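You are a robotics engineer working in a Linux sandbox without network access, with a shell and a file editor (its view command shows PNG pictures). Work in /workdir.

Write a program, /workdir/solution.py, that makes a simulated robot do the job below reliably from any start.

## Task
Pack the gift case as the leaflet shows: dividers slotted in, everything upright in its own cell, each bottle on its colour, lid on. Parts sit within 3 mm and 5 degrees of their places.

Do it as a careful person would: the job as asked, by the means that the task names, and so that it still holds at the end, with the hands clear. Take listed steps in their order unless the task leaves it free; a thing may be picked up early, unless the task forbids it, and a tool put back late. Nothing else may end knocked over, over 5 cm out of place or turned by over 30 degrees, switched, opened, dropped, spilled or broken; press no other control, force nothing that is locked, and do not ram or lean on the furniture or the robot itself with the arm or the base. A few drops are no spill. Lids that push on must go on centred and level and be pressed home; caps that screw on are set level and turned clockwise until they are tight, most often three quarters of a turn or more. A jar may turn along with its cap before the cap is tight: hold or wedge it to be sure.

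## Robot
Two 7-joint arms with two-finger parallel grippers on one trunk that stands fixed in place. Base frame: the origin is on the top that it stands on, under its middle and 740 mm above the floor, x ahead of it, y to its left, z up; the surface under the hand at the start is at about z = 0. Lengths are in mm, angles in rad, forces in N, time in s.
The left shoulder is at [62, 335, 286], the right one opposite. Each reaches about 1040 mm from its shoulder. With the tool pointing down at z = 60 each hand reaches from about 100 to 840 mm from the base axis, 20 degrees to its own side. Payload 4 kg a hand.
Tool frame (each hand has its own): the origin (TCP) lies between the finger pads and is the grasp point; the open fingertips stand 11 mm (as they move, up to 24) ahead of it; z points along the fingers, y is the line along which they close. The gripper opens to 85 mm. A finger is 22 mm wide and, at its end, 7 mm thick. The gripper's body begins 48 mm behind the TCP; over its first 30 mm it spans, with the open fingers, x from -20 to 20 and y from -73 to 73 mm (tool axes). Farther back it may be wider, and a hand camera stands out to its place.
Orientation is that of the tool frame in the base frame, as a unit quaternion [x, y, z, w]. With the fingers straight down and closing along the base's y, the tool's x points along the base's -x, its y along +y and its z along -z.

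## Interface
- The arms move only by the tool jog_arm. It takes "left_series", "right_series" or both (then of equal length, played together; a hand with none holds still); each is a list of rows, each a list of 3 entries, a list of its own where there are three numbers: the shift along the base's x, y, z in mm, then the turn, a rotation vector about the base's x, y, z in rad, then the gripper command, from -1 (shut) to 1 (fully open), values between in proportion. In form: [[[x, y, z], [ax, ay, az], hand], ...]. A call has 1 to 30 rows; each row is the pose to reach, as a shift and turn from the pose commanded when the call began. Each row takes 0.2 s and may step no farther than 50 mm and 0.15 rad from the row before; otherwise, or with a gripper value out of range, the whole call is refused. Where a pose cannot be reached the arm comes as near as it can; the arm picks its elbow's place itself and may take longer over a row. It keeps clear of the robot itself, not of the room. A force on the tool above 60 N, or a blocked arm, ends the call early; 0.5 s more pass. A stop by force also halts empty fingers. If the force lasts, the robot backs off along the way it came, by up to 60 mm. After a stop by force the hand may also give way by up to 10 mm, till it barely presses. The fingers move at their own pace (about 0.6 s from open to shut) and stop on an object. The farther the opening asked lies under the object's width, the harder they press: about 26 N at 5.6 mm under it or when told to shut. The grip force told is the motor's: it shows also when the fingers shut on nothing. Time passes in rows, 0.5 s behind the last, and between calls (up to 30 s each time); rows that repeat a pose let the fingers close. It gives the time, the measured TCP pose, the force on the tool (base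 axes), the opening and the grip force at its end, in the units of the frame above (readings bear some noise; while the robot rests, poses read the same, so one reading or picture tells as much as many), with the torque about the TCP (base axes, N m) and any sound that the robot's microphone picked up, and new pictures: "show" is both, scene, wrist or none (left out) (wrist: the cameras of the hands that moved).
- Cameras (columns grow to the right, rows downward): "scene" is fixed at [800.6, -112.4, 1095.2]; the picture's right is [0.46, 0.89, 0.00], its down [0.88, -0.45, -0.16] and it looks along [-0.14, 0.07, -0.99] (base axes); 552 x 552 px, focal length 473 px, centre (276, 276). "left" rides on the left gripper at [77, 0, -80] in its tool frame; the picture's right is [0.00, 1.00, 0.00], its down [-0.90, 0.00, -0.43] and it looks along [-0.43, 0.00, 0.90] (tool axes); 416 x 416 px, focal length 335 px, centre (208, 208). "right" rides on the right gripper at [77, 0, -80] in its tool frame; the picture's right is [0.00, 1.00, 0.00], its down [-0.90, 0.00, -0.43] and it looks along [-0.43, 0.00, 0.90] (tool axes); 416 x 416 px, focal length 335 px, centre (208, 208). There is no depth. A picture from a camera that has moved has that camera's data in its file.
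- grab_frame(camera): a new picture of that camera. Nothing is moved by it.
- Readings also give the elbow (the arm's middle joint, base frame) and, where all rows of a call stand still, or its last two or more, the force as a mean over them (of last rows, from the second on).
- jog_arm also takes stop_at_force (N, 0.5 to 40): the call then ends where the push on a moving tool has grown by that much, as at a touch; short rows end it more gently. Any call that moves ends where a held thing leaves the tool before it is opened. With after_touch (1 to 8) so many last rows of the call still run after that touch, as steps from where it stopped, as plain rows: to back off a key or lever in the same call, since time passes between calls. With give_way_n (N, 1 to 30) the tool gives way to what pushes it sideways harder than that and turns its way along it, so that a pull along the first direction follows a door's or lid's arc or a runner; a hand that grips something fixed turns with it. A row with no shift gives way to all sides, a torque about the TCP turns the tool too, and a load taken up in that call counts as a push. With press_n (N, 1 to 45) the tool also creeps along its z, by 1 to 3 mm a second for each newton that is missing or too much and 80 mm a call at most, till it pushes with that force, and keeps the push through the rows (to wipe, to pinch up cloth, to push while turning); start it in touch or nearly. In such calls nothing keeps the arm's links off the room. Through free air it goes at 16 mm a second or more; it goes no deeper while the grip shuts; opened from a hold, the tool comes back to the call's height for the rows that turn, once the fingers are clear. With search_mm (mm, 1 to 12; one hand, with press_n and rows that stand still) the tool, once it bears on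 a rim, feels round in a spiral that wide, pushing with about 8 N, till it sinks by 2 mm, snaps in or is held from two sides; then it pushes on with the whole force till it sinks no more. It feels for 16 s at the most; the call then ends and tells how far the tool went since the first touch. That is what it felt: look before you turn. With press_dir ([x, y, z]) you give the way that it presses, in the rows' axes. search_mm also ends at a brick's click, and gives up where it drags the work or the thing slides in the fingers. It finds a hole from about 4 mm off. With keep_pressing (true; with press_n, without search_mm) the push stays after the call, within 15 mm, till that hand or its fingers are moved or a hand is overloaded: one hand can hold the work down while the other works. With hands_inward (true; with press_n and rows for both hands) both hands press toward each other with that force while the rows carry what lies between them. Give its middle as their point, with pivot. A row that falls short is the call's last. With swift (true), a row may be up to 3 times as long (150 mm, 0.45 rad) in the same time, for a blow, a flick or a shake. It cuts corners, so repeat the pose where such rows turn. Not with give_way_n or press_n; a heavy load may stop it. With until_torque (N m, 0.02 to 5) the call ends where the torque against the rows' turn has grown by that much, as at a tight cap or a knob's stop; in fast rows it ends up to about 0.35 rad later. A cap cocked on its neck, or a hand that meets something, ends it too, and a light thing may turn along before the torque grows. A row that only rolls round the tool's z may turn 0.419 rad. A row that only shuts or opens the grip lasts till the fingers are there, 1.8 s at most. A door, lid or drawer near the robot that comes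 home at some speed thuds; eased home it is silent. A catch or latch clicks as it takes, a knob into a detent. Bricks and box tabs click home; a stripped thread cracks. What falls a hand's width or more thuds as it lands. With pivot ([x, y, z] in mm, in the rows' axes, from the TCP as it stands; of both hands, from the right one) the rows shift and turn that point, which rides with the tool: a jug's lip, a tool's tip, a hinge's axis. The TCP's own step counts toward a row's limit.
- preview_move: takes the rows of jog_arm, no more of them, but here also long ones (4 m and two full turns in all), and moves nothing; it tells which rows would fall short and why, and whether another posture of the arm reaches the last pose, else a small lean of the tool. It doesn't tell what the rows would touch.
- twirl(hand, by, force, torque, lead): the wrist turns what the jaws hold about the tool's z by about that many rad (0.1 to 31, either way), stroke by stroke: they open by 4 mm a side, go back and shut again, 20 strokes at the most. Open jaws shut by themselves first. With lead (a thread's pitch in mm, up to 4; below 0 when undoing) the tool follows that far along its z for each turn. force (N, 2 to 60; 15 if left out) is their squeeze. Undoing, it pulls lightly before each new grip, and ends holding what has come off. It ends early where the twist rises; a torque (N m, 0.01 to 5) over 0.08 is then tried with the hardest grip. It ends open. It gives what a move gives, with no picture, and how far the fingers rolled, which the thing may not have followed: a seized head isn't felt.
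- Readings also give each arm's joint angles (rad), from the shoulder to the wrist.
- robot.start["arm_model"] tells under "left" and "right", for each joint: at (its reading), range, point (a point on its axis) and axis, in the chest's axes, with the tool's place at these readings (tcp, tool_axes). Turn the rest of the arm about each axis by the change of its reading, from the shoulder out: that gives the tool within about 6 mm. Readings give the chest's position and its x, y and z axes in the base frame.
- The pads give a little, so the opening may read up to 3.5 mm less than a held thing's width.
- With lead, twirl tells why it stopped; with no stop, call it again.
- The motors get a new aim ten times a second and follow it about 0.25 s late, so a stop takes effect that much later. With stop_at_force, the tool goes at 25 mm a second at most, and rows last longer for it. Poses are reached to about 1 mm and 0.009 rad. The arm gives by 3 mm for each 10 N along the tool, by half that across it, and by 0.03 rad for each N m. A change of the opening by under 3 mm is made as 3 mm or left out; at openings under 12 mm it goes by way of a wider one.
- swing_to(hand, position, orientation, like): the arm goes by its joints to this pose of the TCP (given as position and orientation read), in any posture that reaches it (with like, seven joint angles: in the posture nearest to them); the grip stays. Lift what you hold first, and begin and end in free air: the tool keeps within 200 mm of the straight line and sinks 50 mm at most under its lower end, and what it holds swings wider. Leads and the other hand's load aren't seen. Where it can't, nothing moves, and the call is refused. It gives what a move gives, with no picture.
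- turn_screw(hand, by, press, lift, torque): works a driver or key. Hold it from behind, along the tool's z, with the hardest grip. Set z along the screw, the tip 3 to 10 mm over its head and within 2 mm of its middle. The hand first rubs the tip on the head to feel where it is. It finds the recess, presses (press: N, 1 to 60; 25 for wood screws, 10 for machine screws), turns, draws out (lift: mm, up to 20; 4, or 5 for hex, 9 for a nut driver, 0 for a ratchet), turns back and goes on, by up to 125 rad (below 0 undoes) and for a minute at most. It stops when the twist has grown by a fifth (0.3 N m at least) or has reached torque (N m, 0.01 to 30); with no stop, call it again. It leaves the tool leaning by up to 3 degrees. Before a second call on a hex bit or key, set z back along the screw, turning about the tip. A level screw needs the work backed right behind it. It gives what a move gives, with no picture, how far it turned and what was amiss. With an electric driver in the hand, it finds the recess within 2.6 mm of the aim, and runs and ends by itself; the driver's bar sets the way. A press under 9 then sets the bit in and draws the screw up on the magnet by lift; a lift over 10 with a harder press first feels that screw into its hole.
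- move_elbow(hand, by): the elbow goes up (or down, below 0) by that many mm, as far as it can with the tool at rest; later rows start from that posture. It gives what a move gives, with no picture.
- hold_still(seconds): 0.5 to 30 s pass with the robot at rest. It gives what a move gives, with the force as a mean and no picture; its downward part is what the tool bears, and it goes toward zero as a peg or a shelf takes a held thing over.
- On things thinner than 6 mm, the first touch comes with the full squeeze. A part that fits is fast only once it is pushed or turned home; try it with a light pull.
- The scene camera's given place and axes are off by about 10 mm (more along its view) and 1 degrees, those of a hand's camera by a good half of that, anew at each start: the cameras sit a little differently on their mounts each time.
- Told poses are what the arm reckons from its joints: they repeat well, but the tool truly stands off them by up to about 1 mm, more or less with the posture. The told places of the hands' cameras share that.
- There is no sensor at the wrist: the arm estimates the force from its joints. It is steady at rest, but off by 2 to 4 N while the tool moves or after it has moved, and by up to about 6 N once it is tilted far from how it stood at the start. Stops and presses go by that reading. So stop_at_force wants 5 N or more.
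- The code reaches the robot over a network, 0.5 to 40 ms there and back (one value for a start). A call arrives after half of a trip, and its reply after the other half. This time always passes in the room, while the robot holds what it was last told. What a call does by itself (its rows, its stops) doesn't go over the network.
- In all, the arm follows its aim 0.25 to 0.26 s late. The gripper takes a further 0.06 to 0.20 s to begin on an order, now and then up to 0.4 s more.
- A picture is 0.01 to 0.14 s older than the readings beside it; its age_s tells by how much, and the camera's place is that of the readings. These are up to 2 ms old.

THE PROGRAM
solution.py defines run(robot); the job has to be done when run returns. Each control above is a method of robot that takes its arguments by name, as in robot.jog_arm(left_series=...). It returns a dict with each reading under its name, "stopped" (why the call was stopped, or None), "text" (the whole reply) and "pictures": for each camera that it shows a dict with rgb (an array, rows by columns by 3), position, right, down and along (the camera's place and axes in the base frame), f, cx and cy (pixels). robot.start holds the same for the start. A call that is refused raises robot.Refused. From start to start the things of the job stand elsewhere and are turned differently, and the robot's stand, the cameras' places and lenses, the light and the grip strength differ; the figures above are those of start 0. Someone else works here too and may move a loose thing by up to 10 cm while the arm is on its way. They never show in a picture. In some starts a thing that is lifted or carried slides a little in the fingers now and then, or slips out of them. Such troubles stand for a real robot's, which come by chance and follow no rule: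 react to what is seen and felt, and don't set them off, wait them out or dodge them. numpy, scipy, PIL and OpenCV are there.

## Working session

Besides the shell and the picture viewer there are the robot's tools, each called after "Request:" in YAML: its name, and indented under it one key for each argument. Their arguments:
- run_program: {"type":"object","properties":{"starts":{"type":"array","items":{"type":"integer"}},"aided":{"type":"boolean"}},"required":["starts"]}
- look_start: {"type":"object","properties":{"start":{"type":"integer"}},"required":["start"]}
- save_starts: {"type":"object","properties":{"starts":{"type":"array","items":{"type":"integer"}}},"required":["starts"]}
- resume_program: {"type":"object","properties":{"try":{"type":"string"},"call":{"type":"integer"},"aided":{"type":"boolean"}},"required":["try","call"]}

Start 0 reads:
t: 0.0
left_position: [454.9, 67.9, 365.6]
left_orientation: [0.0, 1.0, 0.0, 0.0]
left_force: [0.0, 0.0, 0.0]
left_torque: [0.0, 0.0, 0.0]
left_width: 85.2
left_grip_force: 0.1
left_joint angles: [0.412, 0.407, -0.284, 1.175, 0.11, 1.574, 2.47]
left_elbow: [213.0, 269.0, 673.2]
right_position: [405.8, -216.7, 362.8]
right_orientation: [0.001, 1.0, 0.0, 0.001]
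right_force: [0.0, 0.0, 0.0]
right_torque: [0.0, 0.0, 0.0]
right_width: 85.2
right_grip_force: 0.0
right_joint angles: [-0.627, 0.344, -1.302, 1.524, 0.332, 1.525, 2.466]
right_elbow: [164.0, -417.8, 684.0]
chest position: [-0.1, 0.1, 285.8]
chest axes: [[1.0, -0.0004, 0.0], [0.0004, 1.0, 0.0], [0.0, 0.0, 1.0]]
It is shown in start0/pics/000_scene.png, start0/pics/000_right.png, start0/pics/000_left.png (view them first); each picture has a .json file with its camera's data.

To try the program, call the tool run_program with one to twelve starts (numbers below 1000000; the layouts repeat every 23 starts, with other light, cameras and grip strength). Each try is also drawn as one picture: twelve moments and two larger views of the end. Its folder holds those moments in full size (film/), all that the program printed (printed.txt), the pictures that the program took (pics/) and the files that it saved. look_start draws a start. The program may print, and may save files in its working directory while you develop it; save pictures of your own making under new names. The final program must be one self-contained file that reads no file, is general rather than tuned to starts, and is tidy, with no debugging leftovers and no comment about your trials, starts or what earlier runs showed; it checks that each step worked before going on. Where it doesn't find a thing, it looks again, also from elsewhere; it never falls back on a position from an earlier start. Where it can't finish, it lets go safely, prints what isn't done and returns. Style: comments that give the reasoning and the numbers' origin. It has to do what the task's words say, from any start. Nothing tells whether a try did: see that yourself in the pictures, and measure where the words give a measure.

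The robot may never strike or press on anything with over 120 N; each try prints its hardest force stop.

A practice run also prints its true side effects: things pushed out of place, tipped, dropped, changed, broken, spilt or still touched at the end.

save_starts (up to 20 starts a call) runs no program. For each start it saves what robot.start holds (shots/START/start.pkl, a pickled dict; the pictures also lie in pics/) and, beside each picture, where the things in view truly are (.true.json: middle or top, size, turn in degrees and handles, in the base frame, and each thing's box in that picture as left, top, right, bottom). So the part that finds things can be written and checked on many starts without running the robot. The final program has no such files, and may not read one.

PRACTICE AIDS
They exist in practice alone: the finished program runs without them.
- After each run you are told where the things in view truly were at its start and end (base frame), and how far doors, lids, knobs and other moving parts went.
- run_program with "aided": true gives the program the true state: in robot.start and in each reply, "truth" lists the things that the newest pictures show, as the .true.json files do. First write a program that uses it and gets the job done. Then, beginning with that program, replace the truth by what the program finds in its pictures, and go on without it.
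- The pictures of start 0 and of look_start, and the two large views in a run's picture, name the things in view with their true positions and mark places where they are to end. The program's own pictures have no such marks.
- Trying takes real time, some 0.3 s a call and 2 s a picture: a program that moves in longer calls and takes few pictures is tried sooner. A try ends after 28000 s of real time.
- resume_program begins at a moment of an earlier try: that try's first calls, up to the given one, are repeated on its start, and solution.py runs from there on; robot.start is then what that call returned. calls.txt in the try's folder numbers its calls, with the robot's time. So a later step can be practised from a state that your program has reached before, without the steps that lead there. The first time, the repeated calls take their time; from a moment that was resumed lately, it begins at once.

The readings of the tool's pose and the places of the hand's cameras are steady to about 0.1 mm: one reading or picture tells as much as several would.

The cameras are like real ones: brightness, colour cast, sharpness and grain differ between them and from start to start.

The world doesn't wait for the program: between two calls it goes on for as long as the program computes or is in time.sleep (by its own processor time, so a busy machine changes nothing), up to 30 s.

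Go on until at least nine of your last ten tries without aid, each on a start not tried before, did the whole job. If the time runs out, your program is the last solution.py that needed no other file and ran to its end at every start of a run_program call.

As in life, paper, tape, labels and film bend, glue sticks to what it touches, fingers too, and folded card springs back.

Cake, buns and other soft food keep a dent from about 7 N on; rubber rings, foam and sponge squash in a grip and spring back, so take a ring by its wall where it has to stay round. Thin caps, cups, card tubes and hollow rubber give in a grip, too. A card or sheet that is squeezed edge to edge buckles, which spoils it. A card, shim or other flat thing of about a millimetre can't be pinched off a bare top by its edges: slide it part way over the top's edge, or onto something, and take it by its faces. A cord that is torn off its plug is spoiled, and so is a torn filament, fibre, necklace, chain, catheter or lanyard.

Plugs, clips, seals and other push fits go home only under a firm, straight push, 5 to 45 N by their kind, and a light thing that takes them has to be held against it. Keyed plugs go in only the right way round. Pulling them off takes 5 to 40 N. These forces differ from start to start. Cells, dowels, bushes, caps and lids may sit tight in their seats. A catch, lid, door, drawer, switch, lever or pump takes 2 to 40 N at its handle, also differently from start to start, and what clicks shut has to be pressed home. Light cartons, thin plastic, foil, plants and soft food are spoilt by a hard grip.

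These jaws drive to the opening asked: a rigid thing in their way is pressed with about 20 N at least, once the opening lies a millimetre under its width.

```bash
cd /workdir; ls -laR . | head -50; cat start0/pics/*.json; nproc; free -g; python3 -c "import numpy, scipy, cv2, PIL; print(numpy.__version__, scipy.__version__, cv2.__version__, PIL.__version__)"; python3 --version
```

```text
.:
total 16
drwxr-xr-x  4 agent agent 4096 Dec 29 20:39 .
drwxr-xr-x 22 root  root  4096 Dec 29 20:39 ..
drwxr-xr-x  2 agent agent 4096 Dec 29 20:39 pics
drwxr-xr-x  3 agent agent 4096 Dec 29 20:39 start0

./pics:
total 8
drwxr-xr-x 2 agent agent 4096 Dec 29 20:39 .
drwxr-xr-x 4 agent agent 4096 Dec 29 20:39 ..

./start0:
total 12
drwxr-xr-x 3 agent agent 4096 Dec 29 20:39 .
drwxr-xr-x 4 agent agent 4096 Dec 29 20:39 ..
drwxr-xr-x 2 agent agent 4096 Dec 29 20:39 pics

./start0/pics:
total 1008
drwxr-xr-x 2 agent agent   4096 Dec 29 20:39 .
drwxr-xr-x 3 agent agent   4096 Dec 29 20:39 ..
-rw-r--r-- 1 agent agent    187 Jan  1  1970 000_left.json
-rw-r--r-- 1 agent agent 271106 Jan  1  1970 000_left.png
-rw-r--r-- 1 agent agent    193 Jan  1  1970 000_right.json
-rw-r--r-- 1 agent agent 261895 Jan  1  1970 000_right.png
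-rw-r--r-- 1 agent agent    194 Jan  1  1970 000_scene.json
-rw-r--r-- 1 agent agent 471502 Jan  1  1970 000_scene.png
{"position": [379.0, 67.3, 443.9], "right": [0.0001, 1.0, -0.0], "down": [0.9022, -0.0, 0.4314], "along": [0.4314, -0.0001, -0.9022], "f": 334.8, "cx": 208.0, "cy": 208.0, "age_s": 0.028}{"position": [329.0, -216.4, 442.9], "right": [0.0004, 1.0, 0.0005], "down": [0.9018, -0.0007, 0.4321], "along": [0.4321, 0.0003, -0.9018], "f": 334.8, "cx": 208.0, "cy": 208.0, "age_s": 0.029}{"position": [800.6, -112.4, 1095.2], "right": [0.4604, 0.8877, 0.0], "down": [0.8762, -0.4544, -0.1609], "along": [-0.1428, 0.0741, -0.987], "f": 473.0, "cx": 276.0, "cy": 276.0, "age_s": 0.07}2
               total        used        free      shared  buff/cache   available
Mem:               3           0           3           0           0           3
Swap:              0           0           0
2.3.5 1.16.1 4.12.0 12.3.0
Python 3.13.15
```

View /workdir/start0/pics/000_scene.png

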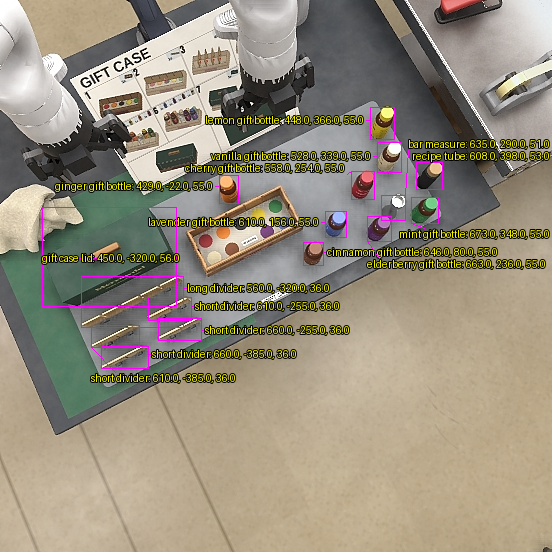

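View /workdir/start0/pics/000_right.png

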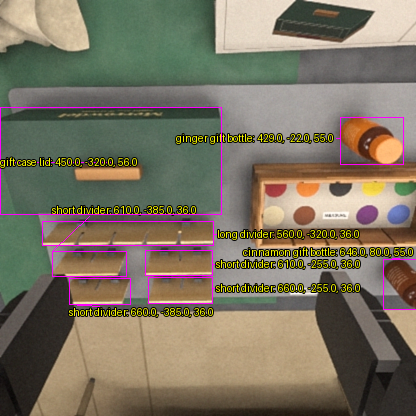

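View /workdir/start0/pics/000_left.png

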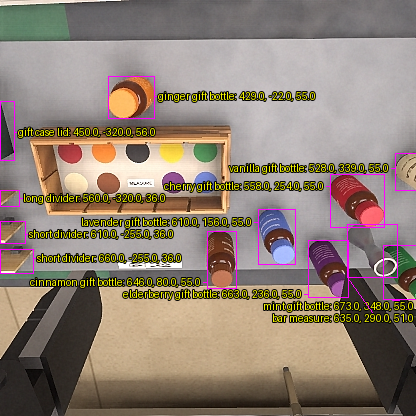

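Request:
save_starts:
  starts: [0,1,2,3,4,5,6,7,8,9,10,11]

```text
shots/0: start.pkl, pics/000_scene.true.json, pics/000_right.true.json, pics/000_left.true.json
shots/1: start.pkl, pics/000_scene.true.json, pics/000_right.true.json, pics/000_left.true.json
shots/2: start.pkl, pics/000_scene.true.json, pics/000_right.true.json, pics/000_left.true.json
shots/3: start.pkl, pics/000_scene.true.json, pics/000_right.true.json, pics/000_left.true.json
shots/4: start.pkl, pics/000_scene.true.json, pics/000_right.true.json, pics/000_left.true.json
shots/5: start.pkl, pics/000_scene.true.json, pics/000_right.true.json, pics/000_left.true.json
shots/6: start.pkl, pics/000_scene.true.json, pics/000_right.true.json, pics/000_left.true.json
shots/7: start.pkl, pics/000_scene.true.json, pics/000_right.true.json, pics/000_left.true.json
shots/8: start.pkl, pics/000_scene.true.json, pics/000_right.true.json, pics/000_left.true.json
shots/9: start.pkl, pics/000_scene.true.json, pics/000_right.true.json, pics/000_left.true.json
shots/10: start.pkl, pics/000_scene.true.json, pics/000_right.true.json, pics/000_left.true.json
shots/11: start.pkl, pics/000_scene.true.json, pics/000_right.true.json, pics/000_left.true.json
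```

Request:
save_starts:
  starts: [12,13,14,15,16,17,18,19,20,21,22]

```text
shots/12: start.pkl, pics/000_scene.true.json, pics/000_right.true.json, pics/000_left.true.json
shots/13: start.pkl, pics/000_scene.true.json, pics/000_right.true.json, pics/000_left.true.json
shots/14: start.pkl, pics/000_scene.true.json, pics/000_right.true.json, pics/000_left.true.json
shots/15: start.pkl, pics/000_scene.true.json, pics/000_right.true.json, pics/000_left.true.json
shots/16: start.pkl, pics/000_scene.true.json, pics/000_right.true.json, pics/000_left.true.json
shots/17: start.pkl, pics/000_scene.true.json, pics/000_right.true.json, pics/000_left.true.json
shots/18: start.pkl, pics/000_scene.true.json, pics/000_right.true.json, pics/000_left.true.json
shots/19: start.pkl, pics/000_scene.true.json, pics/000_right.true.json, pics/000_left.true.json
shots/20: start.pkl, pics/000_scene.true.json, pics/000_right.true.json, pics/000_left.true.json
shots/21: start.pkl, pics/000_scene.true.json, pics/000_right.true.json, pics/000_left.true.json
shots/22: start.pkl, pics/000_scene.true.json, pics/000_right.true.json, pics/000_left.true.json
```

```bash
cd /workdir; ls -R shots/0; cat shots/0/pics/000_scene.true.json; python3 -c "
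import pickle
s=pickle.load(open('shots/0/start.pkl','rb'))
for k,v in s.items():
    if k=='pictures':
        for c,p in v.items(): print(c,{a:(b if a!='rgb' else b.shape) for a,b in p.items()})
    else: print(k,v)
"
```

```text
shots/0:
pics
start.pkl

shots/0/pics:
000_left.json
000_left.png
000_left.true.json
000_right.json
000_right.png
000_right.true.json
000_scene.json
000_scene.png
000_scene.true.json
{"time_s": 0.0, "things": [{"name": "long divider", "centre": [560.0, -320.0, 36.0], "size": [227.0, 3.0, 56.0], "yaw": 90.0, "tilt": 0, "foot_top_z": [8.0, 64.0], "box": [81, 276, 183, 327]}, {"name": "short divider", "centre": [660.0, -385.0, 36.0], "size": [92.0, 3.0, 56.0], "yaw": 90.0, "tilt": 0, "foot_top_z": [8.0, 64.0], "box": [101, 346, 148, 368]}, {"name": "short divider", "centre": [660.0, -255.0, 36.0], "size": [92.0, 3.0, 56.0], "yaw": 90.0, "tilt": 0, "foot_top_z": [8.0, 64.0], "box": [158, 318, 201, 340]}, {"name": "short divider", "centre": [610.0, -385.0, 36.0], "size": [92.0, 3.0, 56.0], "yaw": 90.0, "tilt": 0, "foot_top_z": [8.0, 64.0], "box": [91, 325, 139, 347]}, {"name": "short divider", "centre": [610.0, -255.0, 36.0], "size": [92.0, 3.0, 56.0], "yaw": 90.0, "tilt": 0, "foot_top_z": [8.0, 64.0], "box": [148, 297, 191, 320]}, {"name": "cherry gift bottle", "centre": [558.0, 254.0, 55.0], "size": [39.0, 39.0, 94.0], "yaw": 67.0, "tilt": 0, "foot_top_z": [8.0, 102.0], "box": [351, 171, 374, 199]}, {"name": "ginger gift bottle", "centre": [429.0, -22.0, 55.0], "size": [39.0, 39.0, 94.0], "yaw": 122.0, "tilt": 0, "foot_top_z": [8.0, 102.0], "box": [219, 175, 238, 203]}, {"name": "lemon gift bottle", "centre": [448.0, 366.0, 55.0], "size": [39.0, 39.0, 94.0], "yaw": -41.0, "tilt": 0, "foot_top_z": [8.0, 102.0], "box": [370, 107, 394, 139]}, {"name":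 "mint gift bottle", "centre": [673.0, 348.0, 55.0], "size": [39.0, 39.0, 94.0], "yaw": -170.0, "tilt": 0, "foot_top_z": [8.0, 102.0], "box": [411, 197, 438, 223]}, {"name": "vanilla gift bottle", "centre": [528.0, 339.0, 55.0], "size": [39.0, 39.0, 94.0], "yaw": -38.0, "tilt": 0, "foot_top_z": [8.0, 102.0], "box": [377, 142, 401, 172]}, {"name": "cinnamon gift bottle", "centre": [646.0, 80.0, 55.0], "size": [39.0, 39.0, 94.0], "yaw": -148.0, "tilt": 0, "foot_top_z": [8.0, 102.0], "box": [303, 242, 323, 265]}, {"name": "elderberry gift bottle", "centre": [663.0, 236.0, 55.0], "size": [39.0, 39.0, 94.0], "yaw": 177.0, "tilt": 0, "foot_top_z": [8.0, 102.0], "box": [367, 216, 391, 241]}, {"name": "lavender gift bottle", "centre": [610.0, 156.0, 55.0], "size": [39.0, 39.0, 94.0], "yaw": -48.0, "tilt": 0, "foot_top_z": [8.0, 102.0], "box": [325, 211, 346, 237]}, {"name": "recipe tube", "centre": [608.0, 398.0, 53.0], "size": [34.0, 34.0, 90.0], "yaw": -91.0, "tilt": 0, "foot_top_z": [8.0, 98.0], "box": [416, 162, 442, 189]}, {"name": "bar measure", "centre": [635.0, 290.0, 51.0], "size": [36.0, 36.0, 86.0], "yaw": 90.0, "tilt": 0, "foot_top_z": [8.0, 94.0], "box": [381, 195, 405, 220]}, {"name": "gift case lid", "centre": [450.0, -320.0, 56.0], "size": [244.0, 109.0, 96.0], "yaw": 90.0, "tilt": 0, "foot_top_z": [8.0, 104.0], "box": [42, 207, 176, 306]}]}stopped None
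text t: 0.0
left_position: [454.9, 67.9, 365.6]
left_orientation: [0.0, 1.0, 0.0, 0.0]
left_force: [0.0, 0.0, 0.0]
left_torque: [0.0, 0.0, 0.0]
left_width: 85.2
left_grip_force: 0.1
left_joint angles: [0.412, 0.407, -0.284, 1.175, 0.11, 1.574, 2.47]
left_elbow: [213.0, 269.0, 673.2]
right_position: [405.8, -216.7, 362.8]
right_orientation: [0.001, 1.0, 0.0, 0.001]
right_force: [0.0, 0.0, 0.0]
right_torque: [0.0, 0.0, 0.0]
right_width: 85.2
right_grip_force: 0.0
right_joint angles: [-0.627, 0.344, -1.302, 1.524, 0.332, 1.525, 2.466]
right_elbow: [164.0, -417.8, 684.0]
chest position: [-0.1, 0.1, 285.8]
chest axes: [[1.0, -0.0004, 0.0], [0.0004, 1.0, 0.0], [0.0, 0.0, 1.0]]
t 0.0
left_position [454.9, 67.9, 365.6]
left_orientation [0.0, 1.0, 0.0, 0.0]
left_force [0.0, 0.0, 0.0]
left_torque [0.0, 0.0, 0.0]
left_width 85.2
left_grip_force 0.1
left_joint angles [0.412, 0.407, -0.284, 1.175, 0.11, 1.574, 2.47]
left_elbow [213.0, 269.0, 673.2]
right_position [405.8, -216.7, 362.8]
right_orientation [0.001, 1.0, 0.0, 0.001]
right_force [0.0, 0.0, 0.0]
right_torque [0.0, 0.0, 0.0]
right_width 85.2
right_grip_force 0.0
right_joint angles [-0.627, 0.344, -1.302, 1.524, 0.332, 1.525, 2.466]
right_elbow [164.0, -417.8, 684.0]
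chest position [-0.1, 0.1, 285.8]
chest axes [[1.0, -0.0004, 0.0], [0.0004, 1.0, 0.0], [0.0, 0.0, 1.0]]
scene {'position': array([ 800.6, -112.4, 1095.2]), 'right': array([0.4604, 0.8877, 0.    ]), 'down': array([ 0.8762, -0.4544, -0.1609]), 'along': array([-0.1428,  0.0741, -0.987 ]), 'f': 473.0, 'cx': 276.0, 'cy': 276.0, 'age_s': 0.07, 'rgb': (552, 552, 3)}
right {'position': array([ 329. , -216.4,  442.9]), 'right': array([4.e-04, 1.e+00, 5.e-04]), 'down': array([ 9.018e-01, -7.000e-04,  4.321e-01]), 'along': array([ 4.321e-01,  3.000e-04, -9.018e-01]), 'f': 334.8, 'cx': 208.0, 'cy': 208.0, 'age_s': 0.029, 'rgb': (416, 416, 3)}
left {'position': array([379. ,  67.3, 443.9]), 'right': array([ 1.e-04,  1.e+00, -0.e+00]), 'down': array([ 0.9022, -0.    ,  0.4314]), 'along': array([ 4.314e-01, -1.000e-04, -9.022e-01]), 'f': 334.8, 'cx': 208.0, 'cy': 208.0, 'age_s': 0.028, 'rgb': (416, 416, 3)}
arm_model {'left': {'at': [0.41155, 0.40596, -0.28379, 1.1753, 0.11083, 1.57464, 2.46912], 'range': [[-3.05433, 3.05433], [-2.19911, 2.19911], [-3.05433, 3.05433], [0.03491, 2.53073], [-3.05433, 3.05433], [-2.04204, 2.04204], [-3.05433, 3.05433]], 'point': [[60.0, 330.0, -128.3], [62.1, 334.9, 0.0], [140.8, 307.5, 193.3], [213.0, 269.4, 387.3], [372.1, 134.5, 388.9], [454.8, 68.3, 389.3], [454.7, 68.2, 221.9]], 'axis': [[0.0, 0.0, -1.0], [0.4, 0.9165, 0.0], [0.3619, -0.158, 0.9187], [0.6198, 0.777, -0.1106], [0.782, -0.6232, 0.0042], [0.6232, 0.782, 0.0], [0.0002, -0.0002, -1.0]], 'slides': [False, False, False, False, False, False, False], 'tcp': [454.8, 68.1, 79.8], 'tool_axes': [[-1.0, 0.0005, -0.0002], [0.0005, 1.0, -0.0002], [0.0002, -0.0002, -1.0]]}, 'right': {'at': [-0.62605, 0.34313, -1.30114, 1.52297, 0.33126, 1.52507, 2.46632], 'range': [[-3.05433, 3.05433], [-2.19911, 2.19911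], [-3.05433, 3.05433], [0.03491, 2.53073], [-3.05433, 3.05433], [-2.04204, 2.04204], [-3.05433, 3.05433]], 'point': [[60.0, -330.0, -128.3], [56.9, -334.4, 0.0], [110.5, -381.0, 198.1], [164.1, -417.7, 398.3], [323.1, -282.9, 391.1], [405.6, -216.7, 386.4], [405.7, -216.5, 218.9]], 'axis': [[0.0, 0.0, 1.0], [0.586, 0.8103, 0.0], [-0.2727, 0.1972, -0.9417], [-0.5794, 0.7477, 0.3243], [-0.7802, -0.6239, 0.0445], [-0.6246, 0.781, -0.0006], [-0.0013, -0.0003, 1.0]], 'slides': [False, False, False, False, False, False, False], 'tcp': [405.9, -216.4, 76.9], 'tool_axes': [[-1.0, 0.0007, -0.0013], [0.0007, 1.0, 0.0003], [0.0013, 0.0003, -1.0]]}}
```

```bash
cd /workdir; mkdir -p v; cat > montage.py <<'E'
import sys
from PIL import Image
def montage(files,out,cols,scale=1.0):
    ims=[Image.open(f).convert('RGB') for f in files]
    w=int(max(i.width for i in ims)*scale);h=int(max(i.height for i in ims)*scale)
    rows=(len(ims)+cols-1)//cols
    M=Image.new('RGB',(w*cols,h*rows))
    for k,i in enumerate(ims):
        M.paste(i.resize((int(i.width*scale),int(i.height*scale)),Image.LANCZOS),((k%cols)*w,(k//cols)*h))
    M.save(out)
if __name__=='__main__':
    montage(sys.argv[4:],sys.argv[1],int(sys.argv[2]),float(sys.argv[3]))
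E
python3 montage.py v/m1.png 3 1 shots/{0,1,2,3,4,5}/pics/000_scene.png
python3 montage.py v/m2.png 3 1 shots/{6,7,8,9,10,11}/pics/000_scene.png
python3 montage.py v/m3.png 3 1 shots/{12,13,14,15,16,17}/pics/000_scene.png
python3 montage.py v/m4.png 3 1 shots/{18,19,20,21,22}/pics/000_scene.png
python3 - <<'E'
import json
for s in range(23):
    T={}
    t=json.load(open(f'/workdir/shots/{s}/pics/000_scene.true.json'))['things']
    print(s,len(t))
    print('   ','; '.join(f"{x['name'].replace(' gift bottle','')} {[int(c) for c in x['centre']]} {int(x['yaw'])}"+(f" {x['size']}" if 'lid' in x['name'] or 'long' in x['name'] else '') for x in t))
E
```

```text
0 16
    long divider [560, -320, 36] 90 [227.0, 3.0, 56.0]; short divider [660, -385, 36] 90; short divider [660, -255, 36] 90; short divider [610, -385, 36] 90; short divider [610, -255, 36] 90; cherry [558, 254, 55] 67; ginger [429, -22, 55] 122; lemon [448, 366, 55] -41; mint [673, 348, 55] -170; vanilla [528, 339, 55] -38; cinnamon [646, 80, 55] -148; elderberry [663, 236, 55] 177; lavender [610, 156, 55] -48; recipe tube [608, 398, 53] -91; bar measure [635, 290, 51] 90; gift case lid [450, -320, 56] 90 [244.0, 109.0, 96.0]
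1 16
    long divider [560, -270, 36] 90 [227.0, 3.0, 56.0]; short divider [660, -335, 36] 90; short divider [660, -205, 36] 90; short divider [610, -335, 36] 90; short divider [610, -205, 36] 90; cherry [578, 276, 55] -100; ginger [658, 118, 55] 145; lemon [393, 270, 55] 61; mint [696, 399, 55] 148; vanilla [486, 341, 55] -103; cinnamon [417, -23, 55] 14; elderberry [697, 276, 55] 19; lavender [396, 137, 55] -64; recipe tube [598, 408, 53] 174; bar measure [586, 338, 51] 152; gift case lid [450, -270, 56] 90 [244.0, 109.0, 96.0]
2 16
    long divider [560, -270, 36] 90 [227.0, 3.0, 56.0]; short divider [660, -335, 36] 90; short divider [660, -205, 36] 90; short divider [610, -335, 36] 90; short divider [610, -205, 36] 90; cherry [478, 344, 55] 42; ginger [695, 128, 55] -148; lemon [390, 291, 55] 140; mint [550, 403, 55] -111; vanilla [556, 299, 55] -41; cinnamon [384, 72, 55] 124; elderberry [635, 270, 55] 56; lavender [644, -4, 55] -55; recipe tube [437, 420, 53] -10; bar measure [699, 353, 51] 121; gift case lid [436, -288, 56] -98 [244.0, 109.0, 96.0]
3 16
    long divider [560, -270, 36] 90 [227.0, 3.0, 56.0]; short divider [660, -335, 36] 90; short divider [660, -205, 36] 90; short divider [610, -335, 36] 90; short divider [610, -205, 36] 90; cherry [698, 293, 55] 174; ginger [386, 97, 55] 57; lemon [384, 299, 55] -67; mint [461, 444, 55] -58; vanilla [553, 374, 55] 85; cinnamon [517, 183, 55] -126; elderberry [610, 266, 55] 67; lavender [412, -7, 55] 132; recipe tube [615, 409, 53] 20; bar measure [481, 338, 51] 147; gift case lid [450, -270, 56] 90 [244.0, 109.0, 96.0]
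4 16
    long divider [560, -270, 36] 90 [227.0, 3.0, 56.0]; short divider [660, -335, 36] 90; short divider [660, -205, 36] 90; short divider [610, -335, 36] 90; short divider [610, -205, 36] 90; cherry [545, 270, 55] 100; ginger [628, 103, 55] 42; lemon [403, 351, 55] 160; mint [696, 429, 55] 19; vanilla [493, 330, 55] 75; cinnamon [656, 235, 55] -125; elderberry [569, 327, 55] -175; lavender [386, 52, 55] -147; recipe tube [611, 435, 53] -112; bar measure [636, 308, 51] -33; gift case lid [450, -270, 56] 90 [244.0, 109.0, 96.0]
5 16
    long divider [560, -270, 36] 90 [227.0, 3.0, 56.0]; short divider [660, -335, 36] 90; short divider [660, -205, 36] 90; short divider [610, -335, 36] 90; short divider [610, -205, 36] 90; cherry [611, 355, 55] -91; ginger [692, 59, 55] 103; lemon [455, 270, 55] 144; mint [682, 441, 55] -115; vanilla [549, 375, 55] -169; cinnamon [543, 199, 55] 163; elderberry [618, 285, 55] -52; lavender [423, 15, 55] 160; recipe tube [454, 442, 53] 54; bar measure [473, 375, 51] -107; gift case lid [450, -270, 56] 90 [244.0, 109.0, 96.0]
6 16
    long divider [560, -370, 36] 90 [227.0, 3.0, 56.0]; short divider [660, -435, 36] 90; short divider [660, -305, 36] 90; short divider [610, -435, 36] 90; short divider [610, -305, 36] 90; cherry [696, 235, 55] -12; ginger [626, -47, 55] 9; lemon [453, 260, 55] 20; mint [646, 333, 55] 6; vanilla [570, 215, 55] 161; cinnamon [430, -30, 55] -101; elderberry [635, 170, 55] 56; lavender [391, 64, 55] -5; recipe tube [510, 334, 53] -107; bar measure [635, 240, 51] 90; gift case lid [450, -370, 56] 90 [244.0, 109.0, 96.0]
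7 16
    long divider [560, -220, 36] 90 [227.0, 3.0, 56.0]; short divider [660, -285, 36] 90; short divider [660, -155, 36] 90; short divider [610, -285, 36] 90; short divider [610, -155, 36] 90; cherry [545, 320, 55] 100; ginger [671, 53, 55] 120; lemon [452, 362, 55] 71; mint [474, 457, 55] 68; vanilla [557, 401, 55] -102; cinnamon [478, 296, 55] 17; elderberry [696, 413, 55] -5; lavender [652, 159, 55] -37; recipe tube [545, 460, 53] 90; bar measure [635, 390, 51] 90; gift case lid [420, -262, 56] -93 [244.0, 109.0, 96.0]
8 16
    long divider [560, -270, 36] 90 [227.0, 3.0, 56.0]; short divider [660, -335, 36] 90; short divider [660, -205, 36] 90; short divider [610, -335, 36] 90; short divider [610, -205, 36] 90; cherry [587, 272, 55] -168; ginger [664, -4, 55] -35; lemon [460, 406, 55] -100; mint [607, 414, 55] -58; vanilla [529, 353, 55] 161; cinnamon [387, -7, 55] 108; elderberry [695, 384, 55] -5; lavender [606, 210, 55] -62; recipe tube [529, 443, 53] 84; bar measure [592, 349, 51] -81; gift case lid [480, -254, 56] -84 [244.0, 109.0, 96.0]
9 16
    long divider [510, -320, 36] 90 [227.0, 3.0, 56.0]; short divider [610, -385, 36] 90; short divider [610, -255, 36] 90; short divider [560, -385, 36] 90; short divider [560, -255, 36] 90; cherry [646, 289, 55] -139; ginger [633, -1, 55] -159; lemon [345, 244, 55] -158; mint [602, 362, 55] 157; vanilla [495, 290, 55] 111; cinnamon [347, 174, 55] -72; elderberry [565, 293, 55] -155; lavender [340, -59, 55] -108; recipe tube [451, 374, 53] -179; bar measure [428, 299, 51] 69; gift case lid [400, -320, 56] 90 [244.0, 109.0, 96.0]
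10 16
    long divider [560, -370, 36] 90 [227.0, 3.0, 56.0]; short divider [660, -435, 36] 90; short divider [660, -305, 36] 90; short divider [610, -435, 36] 90; short divider [610, -305, 36] 90; cherry [545, 170, 55] 100; ginger [624, -88, 55] 109; lemon [395, 192, 55] -116; mint [606, 344, 55] -144; vanilla [618, 234, 55] 107; cinnamon [569, 79, 55] 20; elderberry [661, 166, 55] 174; lavender [657, 86, 55] 12; recipe tube [480, 311, 53] 47; bar measure [682, 242, 51] 39; gift case lid [450, -370, 56] 90 [244.0, 109.0, 96.0]
11 16
    long divider [510, -220, 36] 90 [227.0, 3.0, 56.0]; short divider [610, -285, 36] 90; short divider [610, -155, 36] 90; short divider [560, -285, 36] 90; short divider [560, -155, 36] 90; cherry [495, 320, 55] 100; ginger [638, 167, 55] 120; lemon [378, 369, 55] -158; mint [541, 480, 55] -56; vanilla [628, 390, 55] 37; cinnamon [349, 276, 55] 107; elderberry [608, 18, 55] 145; lavender [373, 135, 55] 22; recipe tube [427, 470, 53] 154; bar measure [554, 392, 51] -176; gift case lid [400, -220, 56] 90 [244.0, 109.0, 96.0]
12 16
    long divider [560, -270, 36] 90 [227.0, 3.0, 56.0]; short divider [660, -335, 36] 90; short divider [660, -205, 36] 90; short divider [610, -335, 36] 90; short divider [610, -205, 36] 90; cherry [545, 270, 55] 100; ginger [391, 90, 55] 173; lemon [418, -46, 55] 70; mint [678, 415, 55] 38; vanilla [485, 360, 55] 89; cinnamon [382, 181, 55] 101; elderberry [572, 335, 55] -109; lavender [657, 19, 55] -132; recipe tube [556, 428, 53] -168; bar measure [484, 296, 51] -1; gift case lid [450, -270, 56] 90 [244.0, 109.0, 96.0]
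13 16
    long divider [560, -270, 36] 90 [227.0, 3.0, 56.0]; short divider [660, -335, 36] 90; short divider [660, -205, 36] 90; short divider [610, -335, 36] 90; short divider [610, -205, 36] 90; cherry [481, 351, 55] -78; ginger [378, 258, 55] 101; lemon [414, 389, 55] 138; mint [657, 399, 55] -75; vanilla [554, 291, 55] -8; cinnamon [484, 235, 55] 96; elderberry [697, 297, 55] 57; lavender [420, 102, 55] -60; recipe tube [518, 440, 53] 74; bar measure [624, 306, 51] 44; gift case lid [464, -293, 56] -99 [244.0, 109.0, 96.0]
14 16
    long divider [560, -320, 36] 90 [227.0, 3.0, 56.0]; short divider [660, -385, 36] 90; short divider [660, -255, 36] 90; short divider [610, -385, 36] 90; short divider [610, -255, 36] 90; cherry [618, 246, 55] -13; ginger [661, 138, 55] 89; lemon [414, 329, 55] -139; mint [662, 361, 55] -48; vanilla [481, 314, 55] 93; cinnamon [414, 131, 55] -83; elderberry [696, 232, 55] -136; lavender [692, 54, 55] 23; recipe tube [555, 382, 53] -165; bar measure [554, 297, 51] 163; gift case lid [450, -320, 56] 90 [244.0, 109.0, 96.0]
15 16
    long divider [560, -270, 36] 90 [227.0, 3.0, 56.0]; short divider [660, -335, 36] 90; short divider [660, -205, 36] 90; short divider [610, -335, 36] 90; short divider [610, -205, 36] 90; cherry [572, 334, 55] 17; ginger [642, -3, 55] 170; lemon [441, 311, 55] 172; mint [640, 448, 55] 9; vanilla [473, 373, 55] 74; cinnamon [385, 38, 55] -35; elderberry [689, 370, 55] 22; lavender [635, 184, 55] 139; recipe tube [545, 410, 53] 90; bar measure [557, 275, 51] 80; gift case lid [451, -338, 56] -72 [244.0, 109.0, 96.0]
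16 16
    long divider [560, -270, 36] 90 [227.0, 3.0, 56.0]; short divider [660, -335, 36] 90; short divider [660, -205, 36] 90; short divider [610, -335, 36] 90; short divider [610, -205, 36] 90; cherry [520, 268, 55] -166; ginger [621, -20, 55] -30; lemon [450, 325, 55] 176; mint [451, 442, 55] -52; vanilla [545, 340, 55] 111; cinnamon [693, 69, 55] 27; elderberry [635, 270, 55] 56; lavender [388, 66, 55] -27; recipe tube [566, 447, 53] -79; bar measure [690, 342, 51] -145; gift case lid [450, -270, 56] 90 [244.0, 109.0, 96.0]
17 16
    long divider [560, -370, 36] 90 [227.0, 3.0, 56.0]; short divider [660, -435, 36] 90; short divider [660, -305, 36] 90; short divider [610, -435, 36] 90; short divider [610, -305, 36] 90; cherry [498, 174, 55] 16; ginger [639, -108, 55] -33; lemon [389, 226, 55] 174; mint [466, 339, 55] -45; vanilla [669, 286, 55] 39; cinnamon [678, -12, 55] 25; elderberry [670, 179, 55] 100; lavender [413, 59, 55] -83; recipe tube [578, 331, 53] 146; bar measure [605, 242, 51] 100; gift case lid [450, -370, 56] 90 [244.0, 109.0, 96.0]
18 16
    long divider [510, -170, 36] 90 [227.0, 3.0, 56.0]; short divider [610, -235, 36] 90; short divider [610, -105, 36] 90; short divider [560, -235, 36] 90; short divider [560, -105, 36] 90; cherry [562, 379, 55] -136; ginger [602, 232, 55] 157; lemon [388, 520, 55] 106; mint [628, 525, 55] 56; vanilla [461, 473, 55] -3; cinnamon [348, 107, 55] -135; elderberry [565, 451, 55] 79; lavender [335, 250, 55] -95; recipe tube [495, 540, 53] -87; bar measure [647, 401, 51] -75; gift case lid [400, -170, 56] 90 [244.0, 109.0, 96.0]
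19 16
    long divider [560, -270, 36] 90 [227.0, 3.0, 56.0]; short divider [660, -335, 36] 90; short divider [660, -205, 36] 90; short divider [610, -335, 36] 90; short divider [610, -205, 36] 90; cherry [563, 270, 55] 50; ginger [406, 201, 55] 77; lemon [423, 329, 55] 49; mint [688, 413, 55] 167; vanilla [514, 383, 55] -55; cinnamon [406, 66, 55] -145; elderberry [653, 272, 55] -171; lavender [642, 21, 55] -98; recipe tube [578, 422, 53] 17; bar measure [635, 340, 51] 90; gift case lid [450, -270, 56] 90 [244.0, 109.0, 96.0]
20 16
    long divider [560, -270, 36] 90 [227.0, 3.0, 56.0]; short divider [660, -335, 36] 90; short divider [660, -205, 36] 90; short divider [610, -335, 36] 90; short divider [610, -205, 36] 90; cherry [545, 270, 55] 100; ginger [644, 41, 55] 149; lemon [390, 289, 55] -111; mint [504, 396, 55] 25; vanilla [694, 381, 55] 11; cinnamon [386, 45, 55] -151; elderberry [671, 270, 55] -42; lavender [667, 141, 55] -111; recipe tube [573, 397, 53] -165; bar measure [635, 340, 51] 90; gift case lid [450, -270, 56] 90 [244.0, 109.0, 96.0]
21 16
    long divider [560, -270, 36] 90 [227.0, 3.0, 56.0]; short divider [660, -335, 36] 90; short divider [660, -205, 36] 90; short divider [610, -335, 36] 90; short divider [610, -205, 36] 90; cherry [570, 291, 55] -89; ginger [652, 1, 55] 88; lemon [396, 274, 55] 124; mint [668, 420, 55] 36; vanilla [481, 381, 55] 63; cinnamon [573, 205, 55] 177; elderberry [475, 291, 55] -39; lavender [638, 107, 55] 145; recipe tube [469, 447, 53] 165; bar measure [595, 360, 51] 11; gift case lid [450, -270, 56] 90 [244.0, 109.0, 96.0]
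22 16
    long divider [510, -320, 36] 90 [227.0, 3.0, 56.0]; short divider [610, -385, 36] 90; short divider [610, -255, 36] 90; short divider [560, -385, 36] 90; short divider [560, -255, 36] 90; cherry [495, 220, 55] 100; ginger [360, 143, 55] 136; lemon [330, 276, 55] -156; mint [620, 382, 55] -89; vanilla [544, 289, 55] 73; cinnamon [593, 42, 55] 178; elderberry [585, 220, 55] 56; lavender [368, 81, 55] 177; recipe tube [441, 376, 53] -59; bar measure [645, 309, 51] 90; gift case lid [400, -320, 56] 90 [244.0, 109.0, 96.0]
```

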